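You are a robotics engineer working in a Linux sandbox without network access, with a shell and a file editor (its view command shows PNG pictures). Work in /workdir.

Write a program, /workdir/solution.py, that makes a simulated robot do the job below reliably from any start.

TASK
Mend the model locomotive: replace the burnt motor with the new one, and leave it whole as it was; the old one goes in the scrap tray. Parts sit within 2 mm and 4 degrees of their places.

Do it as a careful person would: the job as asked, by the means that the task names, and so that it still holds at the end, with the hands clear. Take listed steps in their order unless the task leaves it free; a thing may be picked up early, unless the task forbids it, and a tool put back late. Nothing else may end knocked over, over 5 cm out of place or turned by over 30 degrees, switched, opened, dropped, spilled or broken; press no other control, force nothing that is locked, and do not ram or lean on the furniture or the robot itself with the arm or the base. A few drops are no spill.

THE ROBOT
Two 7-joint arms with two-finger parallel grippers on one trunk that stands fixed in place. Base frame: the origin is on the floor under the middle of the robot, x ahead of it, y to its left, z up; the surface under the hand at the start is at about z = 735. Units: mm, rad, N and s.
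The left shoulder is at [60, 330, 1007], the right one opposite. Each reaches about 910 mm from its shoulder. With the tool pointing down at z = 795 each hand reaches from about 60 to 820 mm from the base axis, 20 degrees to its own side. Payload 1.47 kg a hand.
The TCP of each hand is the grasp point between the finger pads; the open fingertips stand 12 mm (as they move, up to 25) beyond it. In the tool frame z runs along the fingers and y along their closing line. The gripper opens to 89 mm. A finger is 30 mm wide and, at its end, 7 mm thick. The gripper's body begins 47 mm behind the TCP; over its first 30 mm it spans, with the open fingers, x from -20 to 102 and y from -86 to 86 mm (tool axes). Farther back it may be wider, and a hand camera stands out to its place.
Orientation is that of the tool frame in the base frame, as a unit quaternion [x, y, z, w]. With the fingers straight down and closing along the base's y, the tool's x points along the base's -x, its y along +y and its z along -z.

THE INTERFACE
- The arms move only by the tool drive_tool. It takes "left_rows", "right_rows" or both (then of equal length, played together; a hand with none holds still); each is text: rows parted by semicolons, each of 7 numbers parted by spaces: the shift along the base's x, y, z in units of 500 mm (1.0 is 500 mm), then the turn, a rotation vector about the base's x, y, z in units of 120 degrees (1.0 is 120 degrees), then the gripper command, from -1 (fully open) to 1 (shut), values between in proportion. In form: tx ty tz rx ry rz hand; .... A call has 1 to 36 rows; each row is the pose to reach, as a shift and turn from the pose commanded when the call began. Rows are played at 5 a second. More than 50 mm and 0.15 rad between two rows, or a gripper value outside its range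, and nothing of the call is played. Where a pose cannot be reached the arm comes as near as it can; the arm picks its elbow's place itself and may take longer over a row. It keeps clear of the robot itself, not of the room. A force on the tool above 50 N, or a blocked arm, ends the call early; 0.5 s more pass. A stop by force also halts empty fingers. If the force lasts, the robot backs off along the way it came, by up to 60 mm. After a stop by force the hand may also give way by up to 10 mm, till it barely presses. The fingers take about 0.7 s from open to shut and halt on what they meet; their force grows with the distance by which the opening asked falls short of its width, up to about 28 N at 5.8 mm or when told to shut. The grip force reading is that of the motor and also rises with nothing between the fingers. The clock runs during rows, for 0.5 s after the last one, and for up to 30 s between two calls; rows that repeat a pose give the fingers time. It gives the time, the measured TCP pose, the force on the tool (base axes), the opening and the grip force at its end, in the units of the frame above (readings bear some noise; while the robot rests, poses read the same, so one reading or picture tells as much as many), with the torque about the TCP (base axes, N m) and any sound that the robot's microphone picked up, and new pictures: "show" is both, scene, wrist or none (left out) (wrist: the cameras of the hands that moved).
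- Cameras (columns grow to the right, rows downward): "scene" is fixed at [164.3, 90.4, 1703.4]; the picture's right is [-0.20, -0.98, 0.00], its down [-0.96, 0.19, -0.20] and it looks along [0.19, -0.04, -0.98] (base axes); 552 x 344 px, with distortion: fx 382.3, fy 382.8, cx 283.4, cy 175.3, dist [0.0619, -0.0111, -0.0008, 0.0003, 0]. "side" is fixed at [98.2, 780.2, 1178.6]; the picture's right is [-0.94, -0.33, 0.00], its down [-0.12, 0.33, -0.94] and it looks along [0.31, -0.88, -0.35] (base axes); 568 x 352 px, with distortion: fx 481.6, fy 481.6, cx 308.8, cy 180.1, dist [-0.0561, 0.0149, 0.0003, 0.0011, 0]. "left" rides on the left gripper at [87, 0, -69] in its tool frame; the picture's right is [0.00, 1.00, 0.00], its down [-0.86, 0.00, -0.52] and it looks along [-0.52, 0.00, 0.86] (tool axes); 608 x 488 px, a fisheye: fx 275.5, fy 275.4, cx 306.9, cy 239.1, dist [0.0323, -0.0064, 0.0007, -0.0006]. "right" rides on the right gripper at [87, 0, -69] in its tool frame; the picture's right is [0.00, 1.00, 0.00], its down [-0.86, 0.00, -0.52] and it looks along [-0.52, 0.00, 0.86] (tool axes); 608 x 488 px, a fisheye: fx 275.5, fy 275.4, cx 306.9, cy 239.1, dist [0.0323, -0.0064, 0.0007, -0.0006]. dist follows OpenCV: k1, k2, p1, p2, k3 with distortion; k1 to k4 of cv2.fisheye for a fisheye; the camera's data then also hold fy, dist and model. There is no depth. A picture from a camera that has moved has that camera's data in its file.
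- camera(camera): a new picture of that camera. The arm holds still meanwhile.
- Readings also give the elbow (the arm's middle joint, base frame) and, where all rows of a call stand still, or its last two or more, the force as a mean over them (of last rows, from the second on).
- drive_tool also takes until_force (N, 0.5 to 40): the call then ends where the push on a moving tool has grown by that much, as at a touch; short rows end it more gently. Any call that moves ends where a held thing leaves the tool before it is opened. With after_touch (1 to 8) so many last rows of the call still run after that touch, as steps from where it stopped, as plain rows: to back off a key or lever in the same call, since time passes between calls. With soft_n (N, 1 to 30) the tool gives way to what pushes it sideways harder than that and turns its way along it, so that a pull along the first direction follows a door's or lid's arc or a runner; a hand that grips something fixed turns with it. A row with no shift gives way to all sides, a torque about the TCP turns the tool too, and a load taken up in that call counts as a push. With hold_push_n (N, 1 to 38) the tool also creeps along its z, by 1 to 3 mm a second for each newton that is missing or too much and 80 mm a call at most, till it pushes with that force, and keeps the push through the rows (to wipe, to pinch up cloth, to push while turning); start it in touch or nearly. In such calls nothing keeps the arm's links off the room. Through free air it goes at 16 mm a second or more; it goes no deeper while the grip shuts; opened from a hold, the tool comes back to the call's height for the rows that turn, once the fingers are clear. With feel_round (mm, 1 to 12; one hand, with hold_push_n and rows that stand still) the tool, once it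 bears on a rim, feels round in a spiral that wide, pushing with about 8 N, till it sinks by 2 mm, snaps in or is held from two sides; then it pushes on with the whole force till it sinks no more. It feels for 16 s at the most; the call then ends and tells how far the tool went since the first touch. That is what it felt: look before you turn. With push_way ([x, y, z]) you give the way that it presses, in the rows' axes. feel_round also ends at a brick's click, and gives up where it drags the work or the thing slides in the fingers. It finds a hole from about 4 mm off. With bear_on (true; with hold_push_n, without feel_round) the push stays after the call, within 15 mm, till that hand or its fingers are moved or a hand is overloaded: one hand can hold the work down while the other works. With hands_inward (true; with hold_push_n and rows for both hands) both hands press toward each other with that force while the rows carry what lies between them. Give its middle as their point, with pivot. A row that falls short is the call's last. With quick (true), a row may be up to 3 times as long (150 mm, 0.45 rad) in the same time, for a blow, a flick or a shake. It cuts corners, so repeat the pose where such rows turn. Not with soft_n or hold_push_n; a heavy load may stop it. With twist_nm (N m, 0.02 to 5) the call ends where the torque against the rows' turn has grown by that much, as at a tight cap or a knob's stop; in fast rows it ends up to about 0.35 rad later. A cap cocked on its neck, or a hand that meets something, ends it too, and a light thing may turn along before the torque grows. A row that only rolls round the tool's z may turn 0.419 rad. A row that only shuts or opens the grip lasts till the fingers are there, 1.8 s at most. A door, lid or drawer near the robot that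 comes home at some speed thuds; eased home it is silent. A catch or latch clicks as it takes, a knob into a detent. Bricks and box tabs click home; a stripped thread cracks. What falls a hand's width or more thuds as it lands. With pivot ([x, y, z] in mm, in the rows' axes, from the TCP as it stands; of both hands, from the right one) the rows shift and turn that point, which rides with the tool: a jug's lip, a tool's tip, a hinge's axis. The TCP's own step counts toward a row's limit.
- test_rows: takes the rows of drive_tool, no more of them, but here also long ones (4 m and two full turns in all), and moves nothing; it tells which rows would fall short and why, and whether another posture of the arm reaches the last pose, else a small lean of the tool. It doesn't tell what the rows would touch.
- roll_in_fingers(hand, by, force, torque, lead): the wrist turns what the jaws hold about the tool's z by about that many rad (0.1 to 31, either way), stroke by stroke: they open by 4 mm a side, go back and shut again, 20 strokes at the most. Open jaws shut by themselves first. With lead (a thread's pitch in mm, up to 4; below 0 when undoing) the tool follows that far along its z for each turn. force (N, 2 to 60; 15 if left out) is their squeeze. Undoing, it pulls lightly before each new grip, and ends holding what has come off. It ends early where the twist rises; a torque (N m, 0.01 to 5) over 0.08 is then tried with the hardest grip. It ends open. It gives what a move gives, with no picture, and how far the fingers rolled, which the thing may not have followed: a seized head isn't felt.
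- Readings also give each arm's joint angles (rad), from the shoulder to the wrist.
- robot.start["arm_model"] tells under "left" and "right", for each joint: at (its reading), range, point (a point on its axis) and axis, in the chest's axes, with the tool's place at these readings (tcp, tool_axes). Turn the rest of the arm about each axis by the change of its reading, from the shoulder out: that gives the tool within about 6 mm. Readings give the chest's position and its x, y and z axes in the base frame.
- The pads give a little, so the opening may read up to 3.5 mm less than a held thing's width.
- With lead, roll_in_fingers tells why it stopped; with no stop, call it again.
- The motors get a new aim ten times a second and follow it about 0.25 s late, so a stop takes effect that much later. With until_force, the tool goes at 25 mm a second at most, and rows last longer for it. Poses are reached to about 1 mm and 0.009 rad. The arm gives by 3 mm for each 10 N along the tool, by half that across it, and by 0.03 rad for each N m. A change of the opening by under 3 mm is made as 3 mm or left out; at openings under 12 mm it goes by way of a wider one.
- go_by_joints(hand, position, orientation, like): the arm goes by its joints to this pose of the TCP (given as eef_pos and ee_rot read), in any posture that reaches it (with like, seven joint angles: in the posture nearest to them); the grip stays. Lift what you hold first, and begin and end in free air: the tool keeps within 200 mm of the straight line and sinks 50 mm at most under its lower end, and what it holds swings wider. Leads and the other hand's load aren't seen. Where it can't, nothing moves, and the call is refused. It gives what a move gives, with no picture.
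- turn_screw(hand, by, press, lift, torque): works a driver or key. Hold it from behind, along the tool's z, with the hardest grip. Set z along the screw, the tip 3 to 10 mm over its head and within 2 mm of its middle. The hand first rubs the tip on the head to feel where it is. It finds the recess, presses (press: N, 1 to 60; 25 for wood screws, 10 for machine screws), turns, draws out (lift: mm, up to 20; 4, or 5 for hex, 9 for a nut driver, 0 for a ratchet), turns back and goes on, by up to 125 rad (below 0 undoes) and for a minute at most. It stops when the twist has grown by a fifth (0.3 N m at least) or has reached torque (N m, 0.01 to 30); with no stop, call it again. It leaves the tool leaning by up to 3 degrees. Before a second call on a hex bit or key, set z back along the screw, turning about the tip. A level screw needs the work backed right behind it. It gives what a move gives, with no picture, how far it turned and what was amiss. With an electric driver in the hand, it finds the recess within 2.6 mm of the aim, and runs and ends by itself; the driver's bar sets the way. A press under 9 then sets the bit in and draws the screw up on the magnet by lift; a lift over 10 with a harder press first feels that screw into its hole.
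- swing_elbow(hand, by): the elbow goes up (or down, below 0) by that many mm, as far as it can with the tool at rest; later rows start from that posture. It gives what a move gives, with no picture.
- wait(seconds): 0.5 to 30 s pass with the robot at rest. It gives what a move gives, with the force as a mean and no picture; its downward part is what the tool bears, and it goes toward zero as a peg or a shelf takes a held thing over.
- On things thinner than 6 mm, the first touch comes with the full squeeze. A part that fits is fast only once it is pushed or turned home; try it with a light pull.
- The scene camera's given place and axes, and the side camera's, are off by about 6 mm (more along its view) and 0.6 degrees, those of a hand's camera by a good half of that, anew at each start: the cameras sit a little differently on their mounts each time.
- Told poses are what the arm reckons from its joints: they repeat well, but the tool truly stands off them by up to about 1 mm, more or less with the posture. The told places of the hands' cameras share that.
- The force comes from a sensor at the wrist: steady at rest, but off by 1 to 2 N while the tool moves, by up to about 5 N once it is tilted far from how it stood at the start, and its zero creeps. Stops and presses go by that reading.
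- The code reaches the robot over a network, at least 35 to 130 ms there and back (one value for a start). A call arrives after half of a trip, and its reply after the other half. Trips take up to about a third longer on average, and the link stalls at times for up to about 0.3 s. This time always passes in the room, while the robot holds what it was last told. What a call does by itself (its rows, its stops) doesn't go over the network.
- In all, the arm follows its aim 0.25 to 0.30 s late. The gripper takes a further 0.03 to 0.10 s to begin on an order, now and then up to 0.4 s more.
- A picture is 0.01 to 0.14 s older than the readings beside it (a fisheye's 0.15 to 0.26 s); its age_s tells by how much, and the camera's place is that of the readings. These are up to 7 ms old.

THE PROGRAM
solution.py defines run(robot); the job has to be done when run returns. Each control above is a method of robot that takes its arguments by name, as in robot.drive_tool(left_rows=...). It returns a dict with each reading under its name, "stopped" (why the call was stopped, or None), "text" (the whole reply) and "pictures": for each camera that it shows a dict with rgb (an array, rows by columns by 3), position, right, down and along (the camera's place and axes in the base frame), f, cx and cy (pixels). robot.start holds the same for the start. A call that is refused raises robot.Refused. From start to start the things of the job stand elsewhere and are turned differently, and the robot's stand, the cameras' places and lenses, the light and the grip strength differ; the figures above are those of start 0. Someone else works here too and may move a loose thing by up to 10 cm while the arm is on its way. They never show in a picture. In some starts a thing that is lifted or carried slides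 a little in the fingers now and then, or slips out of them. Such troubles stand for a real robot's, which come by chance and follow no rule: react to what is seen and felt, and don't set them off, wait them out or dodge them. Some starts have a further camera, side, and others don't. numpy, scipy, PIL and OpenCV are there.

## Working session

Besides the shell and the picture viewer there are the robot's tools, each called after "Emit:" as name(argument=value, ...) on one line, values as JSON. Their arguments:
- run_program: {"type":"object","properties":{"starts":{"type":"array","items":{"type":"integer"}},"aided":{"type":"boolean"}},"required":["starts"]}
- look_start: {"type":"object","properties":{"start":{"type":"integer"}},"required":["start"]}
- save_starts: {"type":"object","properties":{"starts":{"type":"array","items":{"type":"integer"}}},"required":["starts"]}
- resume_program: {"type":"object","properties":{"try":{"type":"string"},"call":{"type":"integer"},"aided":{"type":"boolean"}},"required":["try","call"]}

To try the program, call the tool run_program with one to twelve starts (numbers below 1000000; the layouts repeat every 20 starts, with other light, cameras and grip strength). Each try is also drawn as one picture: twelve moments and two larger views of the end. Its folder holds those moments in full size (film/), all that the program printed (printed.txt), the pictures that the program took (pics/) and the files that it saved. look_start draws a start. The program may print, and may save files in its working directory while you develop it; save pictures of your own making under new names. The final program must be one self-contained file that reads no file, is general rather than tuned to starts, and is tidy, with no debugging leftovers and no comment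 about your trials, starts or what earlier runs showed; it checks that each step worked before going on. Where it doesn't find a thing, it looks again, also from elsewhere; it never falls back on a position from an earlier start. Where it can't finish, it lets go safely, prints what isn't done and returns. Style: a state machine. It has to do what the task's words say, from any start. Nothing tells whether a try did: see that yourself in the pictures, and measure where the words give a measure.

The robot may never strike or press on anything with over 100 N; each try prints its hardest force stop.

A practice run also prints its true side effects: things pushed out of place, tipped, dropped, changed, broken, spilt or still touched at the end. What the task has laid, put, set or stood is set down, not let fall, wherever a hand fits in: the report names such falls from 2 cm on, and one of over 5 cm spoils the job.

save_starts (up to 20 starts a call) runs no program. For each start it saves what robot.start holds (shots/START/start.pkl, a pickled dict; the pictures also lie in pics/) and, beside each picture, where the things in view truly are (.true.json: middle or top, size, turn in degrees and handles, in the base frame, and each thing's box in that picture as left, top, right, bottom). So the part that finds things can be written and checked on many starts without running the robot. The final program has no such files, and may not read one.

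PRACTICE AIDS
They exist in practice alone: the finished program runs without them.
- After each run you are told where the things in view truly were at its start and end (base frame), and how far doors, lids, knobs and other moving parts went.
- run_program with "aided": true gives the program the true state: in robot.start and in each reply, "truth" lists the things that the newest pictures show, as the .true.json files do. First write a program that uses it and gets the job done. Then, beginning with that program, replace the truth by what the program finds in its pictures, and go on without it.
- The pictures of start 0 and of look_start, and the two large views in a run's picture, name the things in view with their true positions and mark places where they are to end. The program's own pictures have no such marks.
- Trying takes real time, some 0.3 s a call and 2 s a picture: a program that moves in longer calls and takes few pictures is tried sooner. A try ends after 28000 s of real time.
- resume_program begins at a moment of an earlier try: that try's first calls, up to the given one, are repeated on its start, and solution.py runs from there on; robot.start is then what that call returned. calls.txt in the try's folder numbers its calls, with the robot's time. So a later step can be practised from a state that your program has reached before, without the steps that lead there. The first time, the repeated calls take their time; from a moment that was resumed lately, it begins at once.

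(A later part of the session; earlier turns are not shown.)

Emit:
run_program(starts=[124,125,126,127,128,129,130,131,132,133,134,135])

```text
start 124: the program ran to its end; ended at 554 s after 386 calls; force stops 0; side effects: none; picture: runs/048_start124/film.png
truly, at the start (base frame, mm): new motor middle [334.0, -136.0, 754.0], turned 168.0 degrees; locomotive shell middle [400.0, 15.0, 790.0], turned -90.0 degrees; scrap tray top [285.0, 180.0, 748.0], turned -90.0 degrees; locomotive chassis middle [400.0, 15.0, 770.0], turned -90.0 degrees; locomotive leaflet middle [617.0, 15.0, 877.0], turned -90.0 degrees; cream project board middle [460.0, 15.0, 749.0], turned -90.0 degrees; scrap tray middle [285.0, 180.0, 756.0], turned -90.0 degrees; blue lead middle [490.0, 421.0, 737.0]; yellow lead middle [575.0, 421.0, 737.0]
truly, at the end (base frame, mm): new motor middle [399.0, 14.0, 775.0], turned 90.0 degrees; locomotive shell middle [399.0, 14.0, 790.0], turned -90.0 degrees; burnt motor middle [284.0, 179.0, 758.0], turned -90.0 degrees; scrap tray top [285.0, 180.0, 748.0], turned -90.0 degrees; scrap tray middle [285.0, 180.0, 756.0], turned -90.0 degrees; blue lead middle [490.0, 421.0, 737.0]; locomotive chassis middle [399.0, 14.0, 770.0], turned -90.0 degrees; yellow lead middle [575.0, 421.0, 737.0]; cream project board middle [460.0, 15.0, 749.0], turned -90.0 degrees; blue plug middle [470.0, 575.0, 741.0], turned -180.0 degrees; blue plug middle [510.0, 575.0, 741.0], turned -180.0 degrees; yellow plug middle [555.0, 575.0, 741.0], turned -180.0 degrees; yellow plug middle [595.0, 575.0, 741.0], turned -180.0 degrees; locomotive leaflet middle [617.0, 15.0, 877.0], turned -90.0 degrees
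The locomotive is mended.

start 125: the program ran to its end; ended at 550 s after 383 calls; force stops 0; side effects: none; picture: runs/048_start125/film.png
truly, at the start (base frame, mm): new motor middle [329.0, 25.0, 754.0], turned -43.0 degrees; locomotive shell middle [400.0, 15.0, 790.0], turned -90.0 degrees; scrap tray top [285.0, 180.0, 748.0], turned -90.0 degrees; locomotive leaflet middle [617.0, 15.0, 877.0], turned -90.0 degrees; locomotive chassis middle [400.0, 15.0, 770.0], turned -90.0 degrees; scrap tray middle [285.0, 180.0, 756.0], turned -90.0 degrees; blue lead middle [490.0, 421.0, 737.0]; cream project board middle [460.0, 15.0, 749.0], turned -90.0 degrees; yellow lead middle [575.0, 421.0, 737.0]; blue plug middle [470.0, 575.0, 741.0], turned -180.0 degrees; blue plug middle [510.0, 575.0, 741.0], turned -180.0 degrees; yellow plug middle [555.0, 575.0, 741.0], turned -180.0 degrees; yellow plug middle [595.0, 575.0, 741.0], turned -180.0 degrees
truly, at the end (base frame, mm): new motor middle [400.0, 16.0, 775.0], turned -91.0 degrees; locomotive shell middle [399.0, 16.0, 790.0], turned -90.0 degrees; burnt motor middle [285.0, 180.0, 758.0], turned -90.0 degrees; scrap tray top [285.0, 180.0, 748.0], turned -90.0 degrees; scrap tray middle [285.0, 180.0, 756.0], turned -90.0 degrees; blue lead middle [490.0, 421.0, 737.0]; locomotive chassis middle [399.0, 16.0, 770.0], turned -90.0 degrees; yellow lead middle [575.0, 421.0, 737.0]; cream project board middle [460.0, 15.0, 749.0], turned -90.0 degrees; blue plug middle [470.0, 575.0, 741.0], turned -180.0 degrees; blue plug middle [510.0, 575.0, 741.0], turned -180.0 degrees; yellow plug middle [555.0, 575.0, 741.0], turned -180.0 degrees; yellow plug middle [595.0, 575.0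, 741.0], turned -180.0 degrees; locomotive leaflet middle [617.0, 15.0, 877.0], turned -90.0 degrees
The locomotive is mended.

start 126: the program ran to its end; ended at 945 s after 564 calls; force stops 0; side effects: none; picture: runs/048_start126/film.png
truly, at the start (base frame, mm): new motor middle [437.0, -114.0, 754.0], turned 135.0 degrees; locomotive shell middle [450.0, 65.0, 790.0], turned -90.0 degrees; scrap tray top [358.0, 101.0, 748.0], turned -94.0 degrees; scrap tray middle [358.0, 101.0, 756.0], turned -94.0 degrees; locomotive chassis middle [450.0, 65.0, 770.0], turned -90.0 degrees; cream project board middle [510.0, 65.0, 749.0], turned -90.0 degrees; locomotive leaflet middle [667.0, 65.0, 877.0], turned -90.0 degrees; blue lead middle [540.0, 471.0, 737.0]
truly, at the end (base frame, mm): new motor middle [450.0, 65.0, 775.0], turned 91.0 degrees; locomotive shell middle [450.0, 65.0, 790.0], turned -89.0 degrees; burnt motor middle [358.0, 100.0, 758.0], turned -93.0 degrees; scrap tray top [358.0, 101.0, 748.0], turned -94.0 degrees; scrap tray middle [358.0, 101.0, 756.0], turned -94.0 degrees; locomotive chassis middle [450.0, 65.0, 770.0], turned -89.0 degrees; blue lead middle [540.0, 471.0, 737.0]; cream project board middle [510.0, 65.0, 749.0], turned -90.0 degrees; yellow lead middle [625.0, 471.0, 737.0]; blue plug middle [520.0, 625.0, 741.0], turned -180.0 degrees; locomotive leaflet middle [667.0, 65.0, 877.0], turned -90.0 degrees; blue plug middle [560.0, 625.0, 741.0], turned -180.0 degrees; yellow plug middle [605.0, 625.0, 741.0], turned -180.0 degrees; yellow plug middle [645.0, 625.0, 741.0], turned -180.0 degrees
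carry: the right hand was stopped: stopped in row 13 (right hand): the held thing left the tool; the commanded pose is now the measured one
carry: the right hand was stopped: stopped in row 4 (right hand): the held thing left the tool; the commanded pose is now the measured one
carry: the right hand was stopped: stopped in row 14 (right hand): the held thing left the tool; the commanded pose is now the measured one
set_down: the right hand was stopped: stopped in row 1 (right hand): the held thing left the tool; the commanded pose is now the measured one
The locomotive is mended.

start 127: the program ran to its end; ended at 597 s after 393 calls; force stops 0; side effects: none; picture: runs/048_start127/film.png
truly, at the start (base frame, mm): new motor middle [395.0, -47.0, 754.0], turned 45.0 degrees; locomotive shell middle [450.0, 115.0, 790.0], turned -90.0 degrees; scrap tray top [335.0, 280.0, 748.0], turned -90.0 degrees; locomotive leaflet middle [667.0, 115.0, 877.0], turned -90.0 degrees; locomotive chassis middle [450.0, 115.0, 770.0], turned -90.0 degrees; scrap tray middle [335.0, 280.0, 756.0], turned -90.0 degrees; cream project board middle [510.0, 115.0, 749.0], turned -90.0 degrees
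truly, at the end (base frame, mm): new motor middle [449.0, 115.0, 775.0], turned -90.0 degrees; locomotive shell middle [449.0, 115.0, 790.0], turned -90.0 degrees; burnt motor middle [335.0, 280.0, 758.0], turned -90.0 degrees; scrap tray top [335.0, 280.0, 748.0], turned -90.0 degrees; scrap tray middle [335.0, 280.0, 756.0], turned -90.0 degrees; blue lead middle [540.0, 521.0, 737.0]; locomotive chassis middle [449.0, 115.0, 770.0], turned -90.0 degrees; yellow lead middle [625.0, 521.0, 737.0]; cream project board middle [510.0, 115.0, 749.0], turned -90.0 degrees; blue plug middle [520.0, 674.0, 741.0], turned 180.0 degrees; blue plug middle [560.0, 674.0, 741.0], turned -180.0 degrees; yellow plug middle [605.0, 674.0, 741.0], turned -180.0 degrees; yellow plug middle [645.0, 674.0, 741.0], turned 180.0 degrees; locomotive leaflet middle [667.0, 115.0, 877.0], turned -90.0 degrees
The locomotive is mended.

start 128: the program ran to its end; ended at 579 s after 378 calls; force stops 0; side effects: none; picture: runs/048_start128/film.png
truly, at the start (base frame, mm): new motor middle [475.0, -118.0, 754.0], turned -59.0 degrees; locomotive shell middle [400.0, -85.0, 790.0], turned -90.0 degrees; scrap tray top [285.0, 80.0, 748.0], turned -90.0 degrees; scrap tray middle [285.0, 80.0, 756.0], turned -90.0 degrees; locomotive chassis middle [400.0, -85.0, 770.0], turned -90.0 degrees; locomotive leaflet middle [617.0, -85.0, 877.0], turned -90.0 degrees; blue lead middle [490.0, 321.0, 737.0]; cream project board middle [460.0, -85.0, 749.0], turned -90.0 degrees; yellow lead middle [575.0, 321.0, 737.0]
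truly, at the end (base frame, mm): new motor middle [400.0, -86.0, 775.0], turned -89.0 degrees; locomotive shell middle [400.0, -86.0, 790.0], turned -89.0 degrees; burnt motor middle [285.0, 80.0, 758.0], turned -90.0 degrees; scrap tray top [285.0, 80.0, 748.0], turned -90.0 degrees; scrap tray middle [285.0, 80.0, 756.0], turned -90.0 degrees; blue lead middle [490.0, 321.0, 737.0]; locomotive chassis middle [400.0, -86.0, 770.0], turned -89.0 degrees; yellow lead middle [575.0, 321.0, 737.0]; cream project board middle [460.0, -85.0, 749.0], turned -90.0 degrees; blue plug middle [470.0, 475.0, 741.0], turned -180.0 degrees; blue plug middle [510.0, 475.0, 741.0], turned -180.0 degrees; yellow plug middle [555.0, 475.0, 741.0], turned -180.0 degrees; yellow plug middle [595.0, 475.0, 741.0], turned -180.0 degrees; locomotive leaflet middle [617.0, -85.0, 877.0], turned -90.0 degrees
The locomotive is mended.

start 129: the program ran to its end; ended at 716 s after 469 calls; force stops 0; side effects: none; picture: runs/048_start129/film.png
truly, at the start (base frame, mm): new motor middle [431.0, -14.0, 754.0], turned 41.0 degrees; locomotive shell middle [500.0, -35.0, 790.0], turned -90.0 degrees; scrap tray top [385.0, 130.0, 748.0], turned -90.0 degrees; locomotive chassis middle [500.0, -35.0, 770.0], turned -90.0 degrees; scrap tray middle [385.0, 130.0, 756.0], turned -90.0 degrees; cream project board middle [560.0, -35.0, 749.0], turned -90.0 degrees; locomotive leaflet middle [717.0, -35.0, 877.0], turned -90.0 degrees; blue lead middle [590.0, 371.0, 737.0]
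truly, at the end (base frame, mm): new motor middle [499.0, -35.0, 775.0], turned -90.0 degrees; locomotive shell middle [499.0, -35.0, 790.0], turned -90.0 degrees; burnt motor middle [385.0, 130.0, 758.0], turned -90.0 degrees; scrap tray top [385.0, 130.0, 748.0], turned -90.0 degrees; scrap tray middle [385.0, 130.0, 756.0], turned -90.0 degrees; blue lead middle [590.0, 371.0, 737.0]; locomotive chassis middle [499.0, -35.0, 770.0], turned -90.0 degrees; yellow lead middle [675.0, 371.0, 737.0]; cream project board middle [560.0, -35.0, 749.0], turned -90.0 degrees; blue plug middle [570.0, 525.0, 741.0], turned -180.0 degrees; blue plug middle [610.0, 525.0, 741.0], turned -180.0 degrees; yellow plug middle [655.0, 525.0, 741.0], turned -180.0 degrees; yellow plug middle [695.0, 525.0, 741.0], turned -180.0 degrees; locomotive leaflet middle [717.0, -35.0, 877.0], turned -90.0 degrees
carry: the right hand was stopped: stopped in row 4 (right hand): the held thing left the tool; the commanded pose is now the measured one
The locomotive is mended.

start 130: the program ran to its end; ended at 566 s after 394 calls; force stops 0; side effects: none; picture: runs/048_start130/film.png
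truly, at the start (base frame, mm): new motor middle [418.0, -178.0, 754.0], turned -132.0 degrees; locomotive shell middle [500.0, 15.0, 790.0], turned -90.0 degrees; scrap tray top [385.0, 180.0, 748.0], turned -90.0 degrees; scrap tray middle [385.0, 180.0, 756.0], turned -90.0 degrees; locomotive chassis middle [500.0, 15.0, 770.0], turned -90.0 degrees; cream project board middle [560.0, 15.0, 749.0], turned -90.0 degrees; blue lead middle [590.0, 421.0, 737.0]; locomotive leaflet middle [717.0, 15.0, 877.0], turned -90.0 degrees; yellow lead middle [675.0, 421.0, 737.0]
truly, at the end (base frame, mm): new motor middle [499.0, 15.0, 775.0], turned -90.0 degrees; locomotive shell middle [499.0, 15.0, 790.0], turned -90.0 degrees; burnt motor middle [386.0, 180.0, 758.0], turned -90.0 degrees; scrap tray top [385.0, 180.0, 748.0], turned -90.0 degrees; scrap tray middle [385.0, 180.0, 756.0], turned -90.0 degrees; blue lead middle [590.0, 421.0, 737.0]; locomotive chassis middle [499.0, 15.0, 770.0], turned -90.0 degrees; yellow lead middle [675.0, 421.0, 737.0]; cream project board middle [560.0, 15.0, 749.0], turned -90.0 degrees; blue plug middle [570.0, 575.0, 741.0], turned -180.0 degrees; blue plug middle [610.0, 575.0, 741.0], turned -180.0 degrees; yellow plug middle [655.0, 575.0, 741.0], turned -180.0 degrees; yellow plug middle [695.0, 575.0, 741.0], turned -180.0 degrees; locomotive leaflet middle [717.0, 15.0, 877.0], turned -90.0 degrees
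The locomotive is mended.

start 131: the program ran to its end; ended at 592 s after 402 calls; force stops 0; side effects: none; picture: runs/048_start131/film.png
truly, at the start (base frame, mm): new motor middle [274.0, -115.0, 754.0], turned -126.0 degrees; locomotive shell middle [400.0, -35.0, 790.0], turned -90.0 degrees; scrap tray top [285.0, 130.0, 748.0], turned -90.0 degrees; locomotive chassis middle [400.0, -35.0, 770.0], turned -90.0 degrees; scrap tray middle [285.0, 130.0, 756.0], turned -90.0 degrees; locomotive leaflet middle [617.0, -35.0, 877.0], turned -90.0 degrees; cream project board middle [460.0, -35.0, 749.0], turned -90.0 degrees; blue lead middle [490.0, 371.0, 737.0]
truly, at the end (base frame, mm): new motor middle [400.0, -36.0, 775.0], turned 89.0 degrees; locomotive shell middle [400.0, -36.0, 790.0], turned -90.0 degrees; burnt motor middle [285.0, 129.0, 758.0], turned -90.0 degrees; scrap tray top [285.0, 130.0, 748.0], turned -90.0 degrees; scrap tray middle [285.0, 130.0, 756.0], turned -90.0 degrees; blue lead middle [490.0, 371.0, 737.0]; locomotive chassis middle [400.0, -36.0, 770.0], turned -90.0 degrees; yellow lead middle [575.0, 371.0, 737.0]; cream project board middle [460.0, -35.0, 749.0], turned -90.0 degrees; blue plug middle [470.0, 525.0, 741.0], turned -180.0 degrees; blue plug middle [510.0, 525.0, 741.0], turned -180.0 degrees; yellow plug middle [555.0, 525.0, 741.0], turned -180.0 degrees; yellow plug middle [595.0, 525.0, 741.0], turned -180.0 degrees; locomotive leaflet middle [617.0, -35.0, 877.0], turned -90.0 degrees
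carry: the right hand was stopped: stopped in row 11 (right hand): the held thing left the tool; the commanded pose is now the measured one
The locomotive is mended.

start 132: the program ran to its end; ended at 618 s after 405 calls; force stops 0; side effects: none; picture: runs/048_start132/film.png
truly, at the start (base frame, mm): new motor middle [490.0, -204.0, 754.0], turned 179.0 degrees; locomotive shell middle [500.0, -35.0, 790.0], turned -90.0 degrees; scrap tray top [385.0, 130.0, 748.0], turned -90.0 degrees; scrap tray middle [385.0, 130.0, 756.0], turned -90.0 degrees; locomotive chassis middle [500.0, -35.0, 770.0], turned -90.0 degrees; cream project board middle [560.0, -35.0, 749.0], turned -90.0 degrees; locomotive leaflet middle [717.0, -35.0, 877.0], turned -90.0 degrees; blue lead middle [590.0, 371.0, 737.0]
truly, at the end (base frame, mm): new motor middle [500.0, -35.0, 775.0], turned 91.0 degrees; locomotive shell middle [500.0, -35.0, 790.0], turned -89.0 degrees; burnt motor middle [386.0, 130.0, 758.0], turned -90.0 degrees; scrap tray top [385.0, 130.0, 748.0], turned -90.0 degrees; scrap tray middle [385.0, 130.0, 756.0], turned -90.0 degrees; blue lead middle [590.0, 371.0, 737.0]; locomotive chassis middle [500.0, -35.0, 770.0], turned -89.0 degrees; yellow lead middle [675.0, 371.0, 737.0]; cream project board middle [560.0, -35.0, 749.0], turned -90.0 degrees; blue plug middle [570.0, 525.0, 741.0], turned -180.0 degrees; blue plug middle [610.0, 525.0, 741.0], turned -180.0 degrees; yellow plug middle [655.0, 525.0, 741.0], turned -180.0 degrees; yellow plug middle [695.0, 525.0, 741.0], turned -180.0 degrees; locomotive leaflet middle [717.0, -35.0, 877.0], turned -90.0 degrees
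carry: the right hand was stopped: stopped in row 5 (right hand): the held thing left the tool; the commanded pose is now the measured one
The locomotive is mended.

start 133: the program ran to its end; ended at 564 s after 377 calls; force stops 0; side effects: none; picture: runs/048_start133/film.png
truly, at the start (base frame, mm): new motor middle [297.0, -74.0, 754.0], turned -34.0 degrees; locomotive shell middle [450.0, 65.0, 790.0], turned -90.0 degrees; scrap tray top [335.0, 230.0, 748.0], turned -90.0 degrees; locomotive leaflet middle [667.0, 65.0, 877.0], turned -90.0 degrees; locomotive chassis middle [450.0, 65.0, 770.0], turned -90.0 degrees; scrap tray middle [335.0, 230.0, 756.0], turned -90.0 degrees; cream project board middle [510.0, 65.0, 749.0], turned -90.0 degrees; blue lead middle [540.0, 471.0, 737.0]
truly, at the end (base frame, mm): new motor middle [450.0, 64.0, 775.0], turned -91.0 degrees; locomotive shell middle [450.0, 64.0, 790.0], turned -90.0 degrees; burnt motor middle [335.0, 230.0, 758.0], turned -90.0 degrees; scrap tray top [335.0, 230.0, 748.0], turned -90.0 degrees; scrap tray middle [335.0, 230.0, 756.0], turned -90.0 degrees; blue lead middle [540.0, 471.0, 737.0]; locomotive chassis middle [450.0, 64.0, 770.0], turned -90.0 degrees; yellow lead middle [625.0, 471.0, 737.0]; cream project board middle [510.0, 65.0, 749.0], turned -90.0 degrees; blue plug middle [520.0, 625.0, 741.0], turned -180.0 degrees; blue plug middle [560.0, 625.0, 741.0], turned -180.0 degrees; yellow plug middle [605.0, 625.0, 741.0], turned -180.0 degrees; yellow plug middle [645.0, 625.0, 741.0], turned -180.0 degrees; locomotive leaflet middle [667.0, 65.0, 877.0], turned -90.0 degrees
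The locomotive is mended.

start 134: the program ran to its end; ended at 570 s after 378 calls; force stops 0; side effects: none; picture: runs/048_start134/film.png
truly, at the start (base frame, mm): new motor middle [361.0, -114.0, 754.0], turned -156.0 degrees; locomotive shell middle [400.0, 65.0, 790.0], turned -90.0 degrees; scrap tray top [283.0, 77.0, 748.0], turned -97.0 degrees; locomotive chassis middle [400.0, 65.0, 770.0], turned -90.0 degrees; locomotive leaflet middle [617.0, 65.0, 877.0], turned -90.0 degrees; cream project board middle [460.0, 65.0, 749.0], turned -90.0 degrees; scrap tray middle [283.0, 77.0, 756.0], turned -97.0 degrees; blue lead middle [490.0, 471.0, 737.0]
truly, at the end (base frame, mm): new motor middle [400.0, 65.0, 775.0], turned 90.0 degrees; locomotive shell middle [400.0, 65.0, 790.0], turned -90.0 degrees; burnt motor middle [283.0, 77.0, 758.0], turned -97.0 degrees; scrap tray top [283.0, 77.0, 748.0], turned -97.0 degrees; scrap tray middle [283.0, 77.0, 756.0], turned -97.0 degrees; locomotive chassis middle [400.0, 65.0, 770.0], turned -90.0 degrees; blue lead middle [490.0, 471.0, 737.0]; cream project board middle [460.0, 65.0, 749.0], turned -90.0 degrees; yellow lead middle [575.0, 471.0, 737.0]; blue plug middle [470.0, 625.0, 741.0], turned -180.0 degrees; blue plug middle [510.0, 625.0, 741.0], turned -180.0 degrees; locomotive leaflet middle [617.0, 65.0, 877.0], turned -90.0 degrees; yellow plug middle [555.0, 625.0, 741.0], turned -180.0 degrees; yellow plug middle [595.0, 625.0, 741.0], turned -180.0 degrees
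The locomotive is mended.

start 135: the program ran to its end; ended at 562 s after 372 calls; force stops 0; side effects: none; picture: runs/048_start135/film.png
truly, at the start (base frame, mm): new motor middle [440.0, -199.0, 754.0], turned 141.0 degrees; locomotive shell middle [500.0, -35.0, 790.0], turned -90.0 degrees; scrap tray top [385.0, 130.0, 748.0], turned -90.0 degrees; scrap tray middle [385.0, 130.0, 756.0], turned -90.0 degrees; locomotive chassis middle [500.0, -35.0, 770.0], turned -90.0 degrees; blue lead middle [590.0, 371.0, 737.0]; cream project board middle [560.0, -35.0, 749.0], turned -90.0 degrees; locomotive leaflet middle [717.0, -35.0, 877.0], turned -90.0 degrees; yellow lead middle [675.0, 371.0, 737.0]
truly, at the end (base frame, mm): new motor middle [499.0, -36.0, 775.0], turned 90.0 degrees; locomotive shell middle [499.0, -36.0, 790.0], turned -90.0 degrees; burnt motor middle [385.0, 130.0, 758.0], turned -90.0 degrees; scrap tray top [385.0, 130.0, 748.0], turned -90.0 degrees; scrap tray middle [385.0, 130.0, 756.0], turned -90.0 degrees; blue lead middle [590.0, 371.0, 737.0]; locomotive chassis middle [499.0, -36.0, 770.0], turned -90.0 degrees; yellow lead middle [675.0, 371.0, 737.0]; cream project board middle [560.0, -35.0, 749.0], turned -90.0 degrees; blue plug middle [570.0, 525.0, 741.0], turned -180.0 degrees; blue plug middle [610.0, 525.0, 741.0], turned -180.0 degrees; yellow plug middle [655.0, 525.0, 741.0], turned -180.0 degrees; yellow plug middle [695.0, 525.0, 741.0], turned -180.0 degrees; locomotive leaflet middle [717.0, -35.0, 877.0], turned -90.0 degrees
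The locomotive is mended.
```

```bash
cd /workdir && cmp solution.py old/solution_048.py && cmp solution.py runs/048_start124/solution.py && echo same && python3 - <<'EOF'
import cv2, glob, numpy as np
tiles=[]
for s in range(124,136):
    f=sorted(p for p in glob.glob('runs/048_start%d/film/*'%s) if p.endswith(('png','jpg')))
    sc=[p for p in f if 'scene' in p] or f
    im=cv2.imread(sc[-1]); im=cv2.resize(im,(520,325))
    cv2.putText(im,str(s),(5,22),0,0.8,(0,255,255),2); tiles.append(im)
print(f[-4:])
cv2.imwrite('ends_048.png',np.vstack([np.hstack(tiles[i:i+3]) for i in range(0,12,3)]))
EOF
```

```text
same
['runs/048_start135/film/08_283s.png', 'runs/048_start135/film/09_352s.png', 'runs/048_start135/film/10_461s.png', 'runs/048_start135/film/11_562s.png']
```

View /workdir/runs/048_start126/film.png

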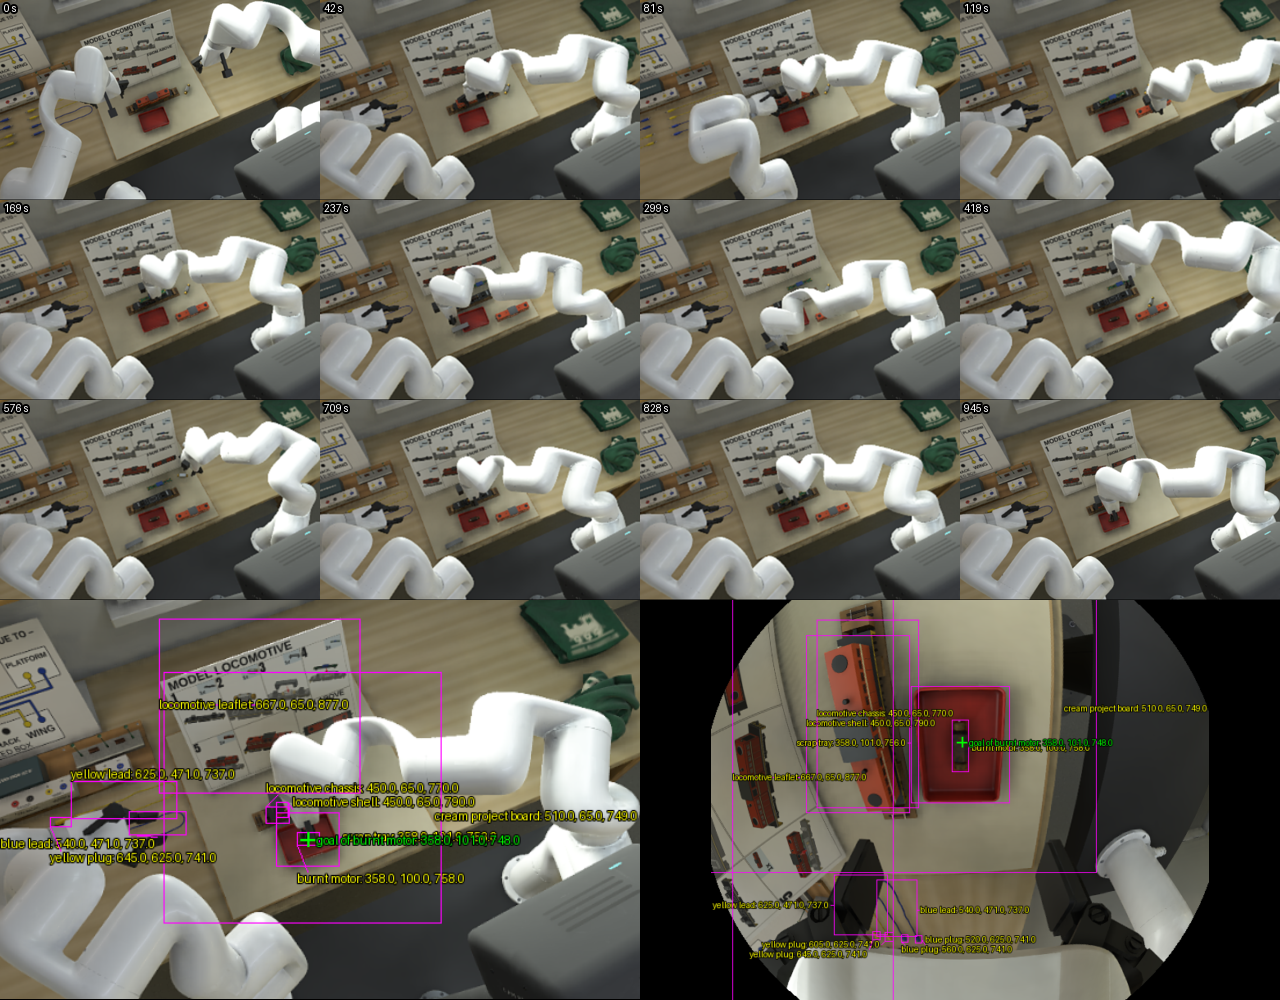

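View /workdir/ends_048.png

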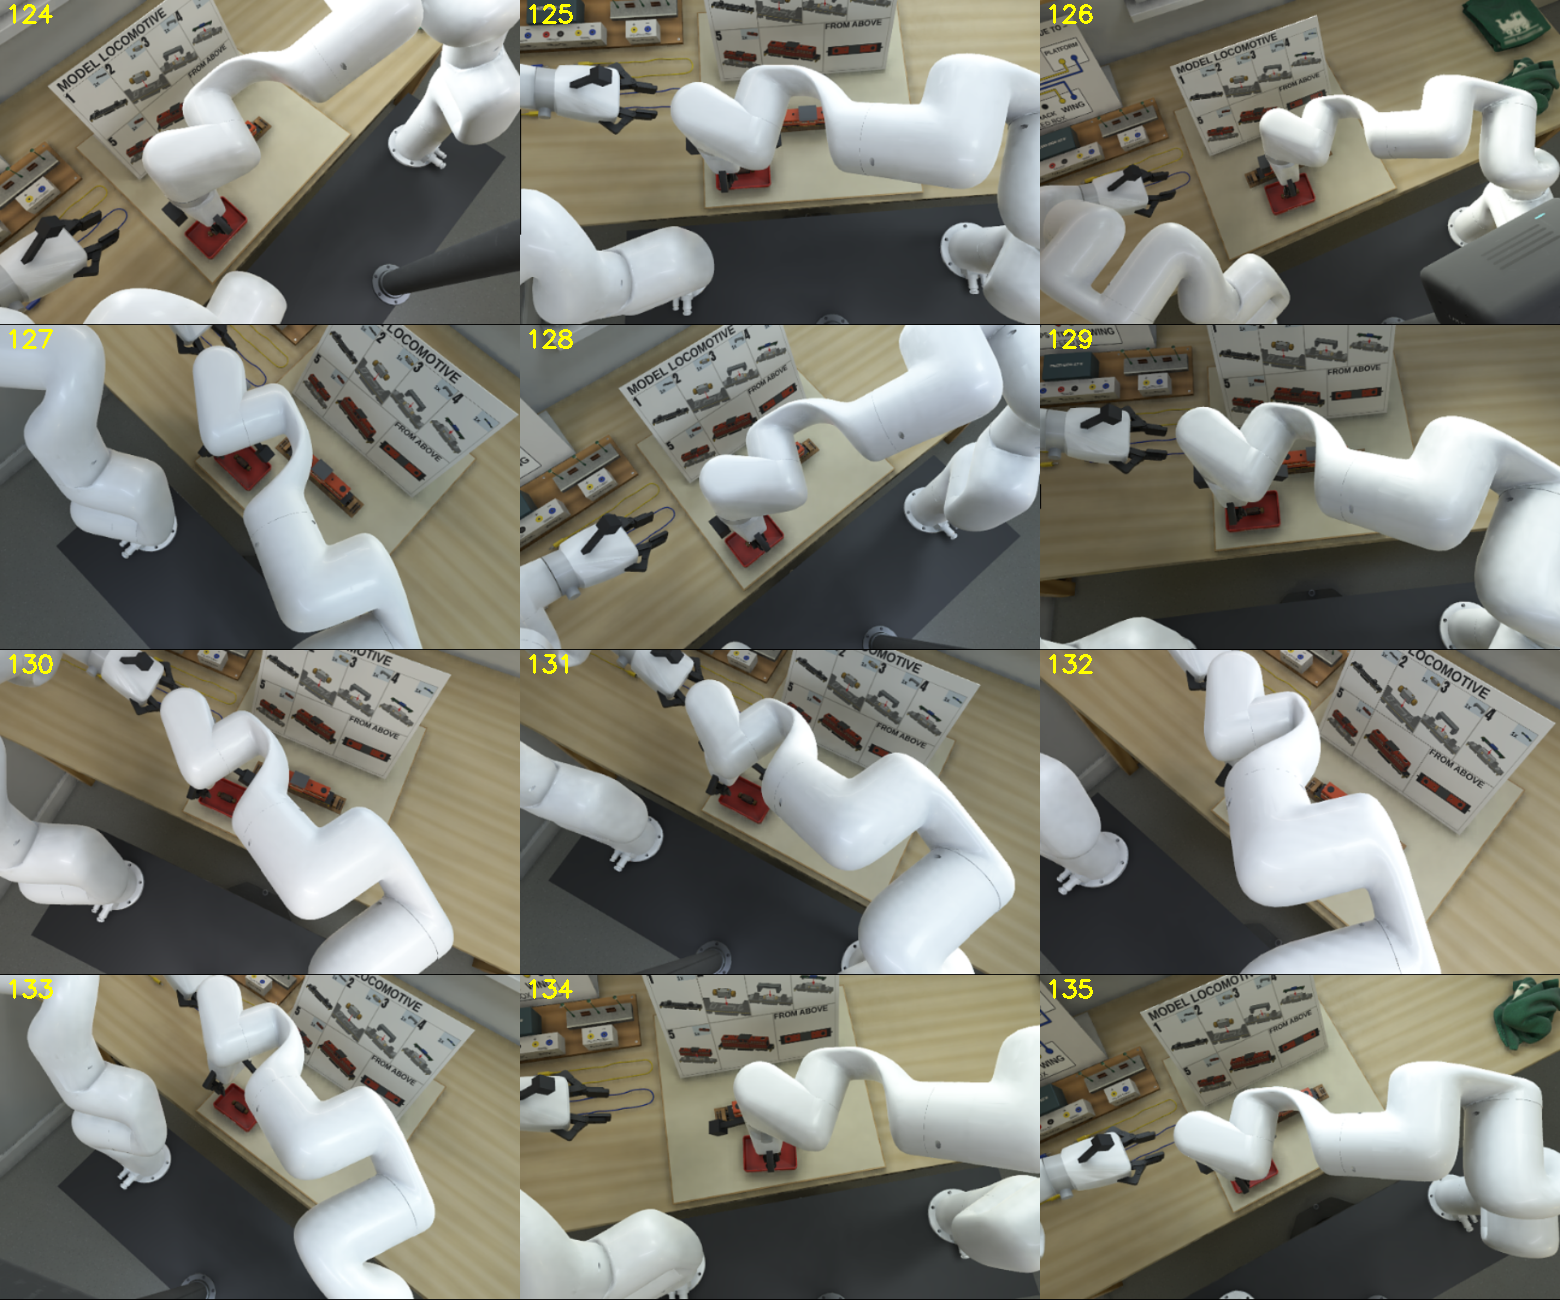

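```bash
cd /workdir && python3 - <<'EOF'
import cv2, numpy as np
tiles=[]
for s in range(124,136):
    im=cv2.imread('runs/048_start%d/film.png'%s)[600:900,710:1210].copy()
    cv2.putText(im,str(s),(5,22),0,0.8,(0,255,255),2); tiles.append(im)
cv2.imwrite('ends_048_hand.png',np.vstack([np.hstack(tiles[i:i+3]) for i in range(0,12,3)]))
EOF
```

```text
(no output)
```

View /workdir/ends_048_hand.png

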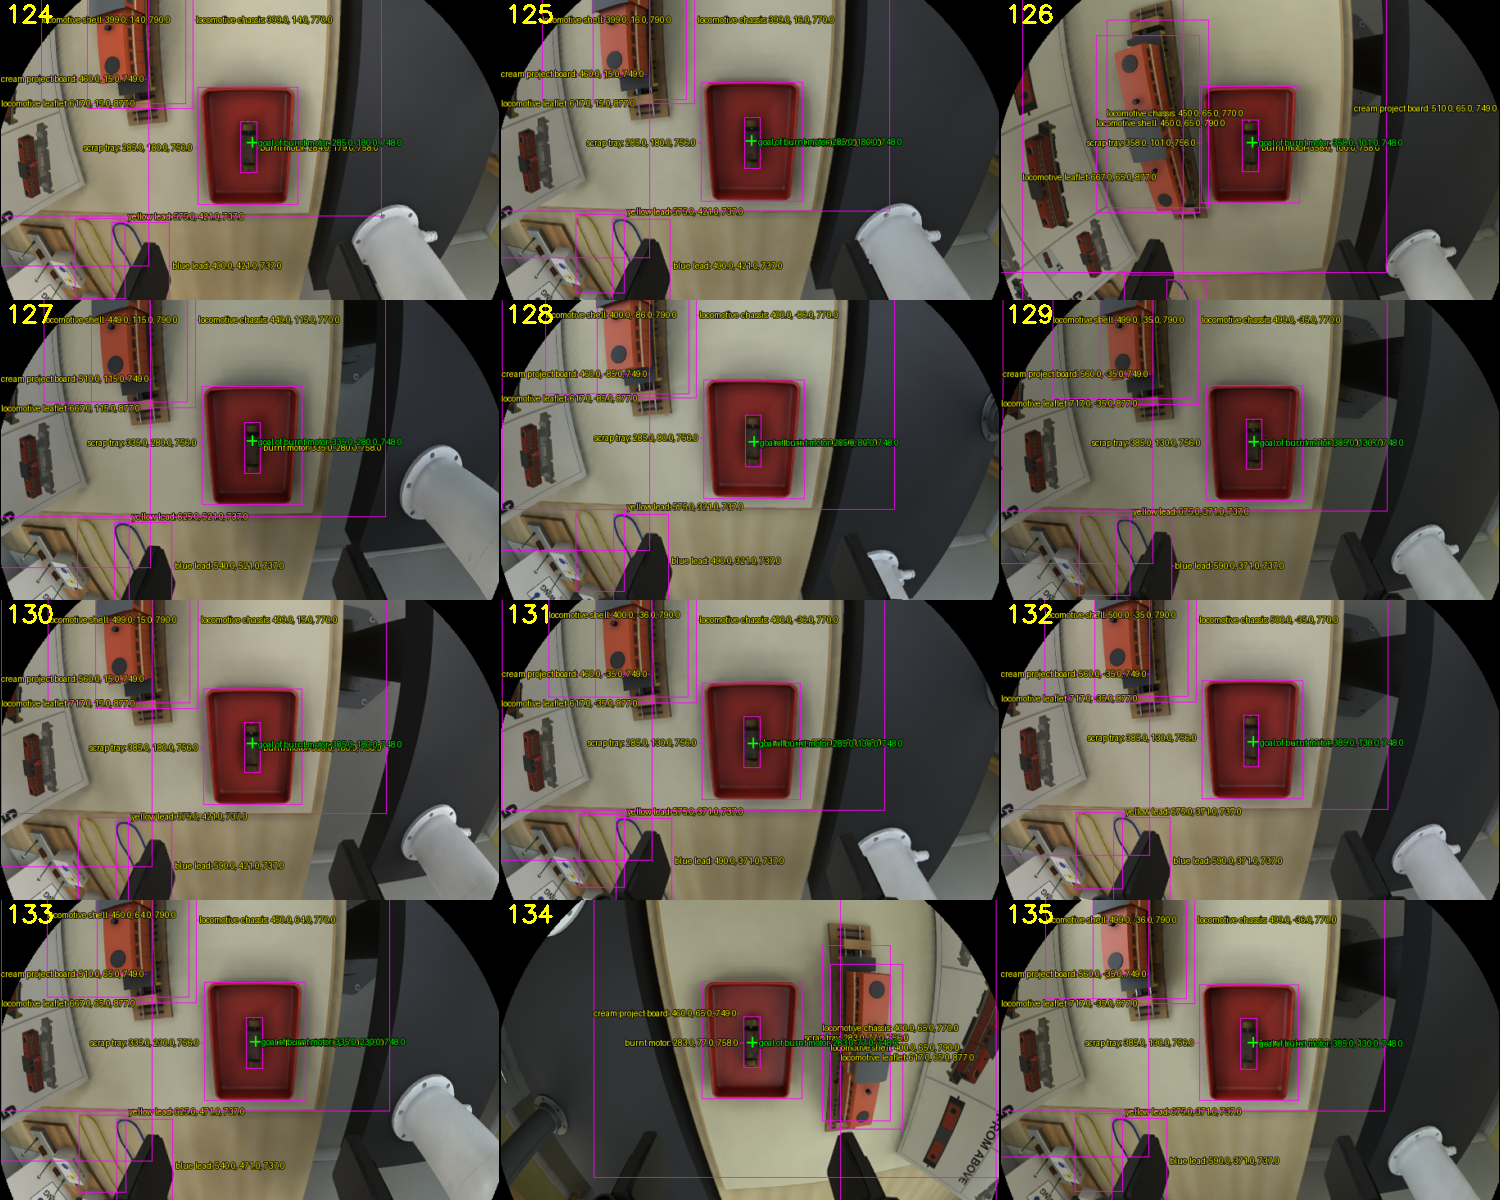

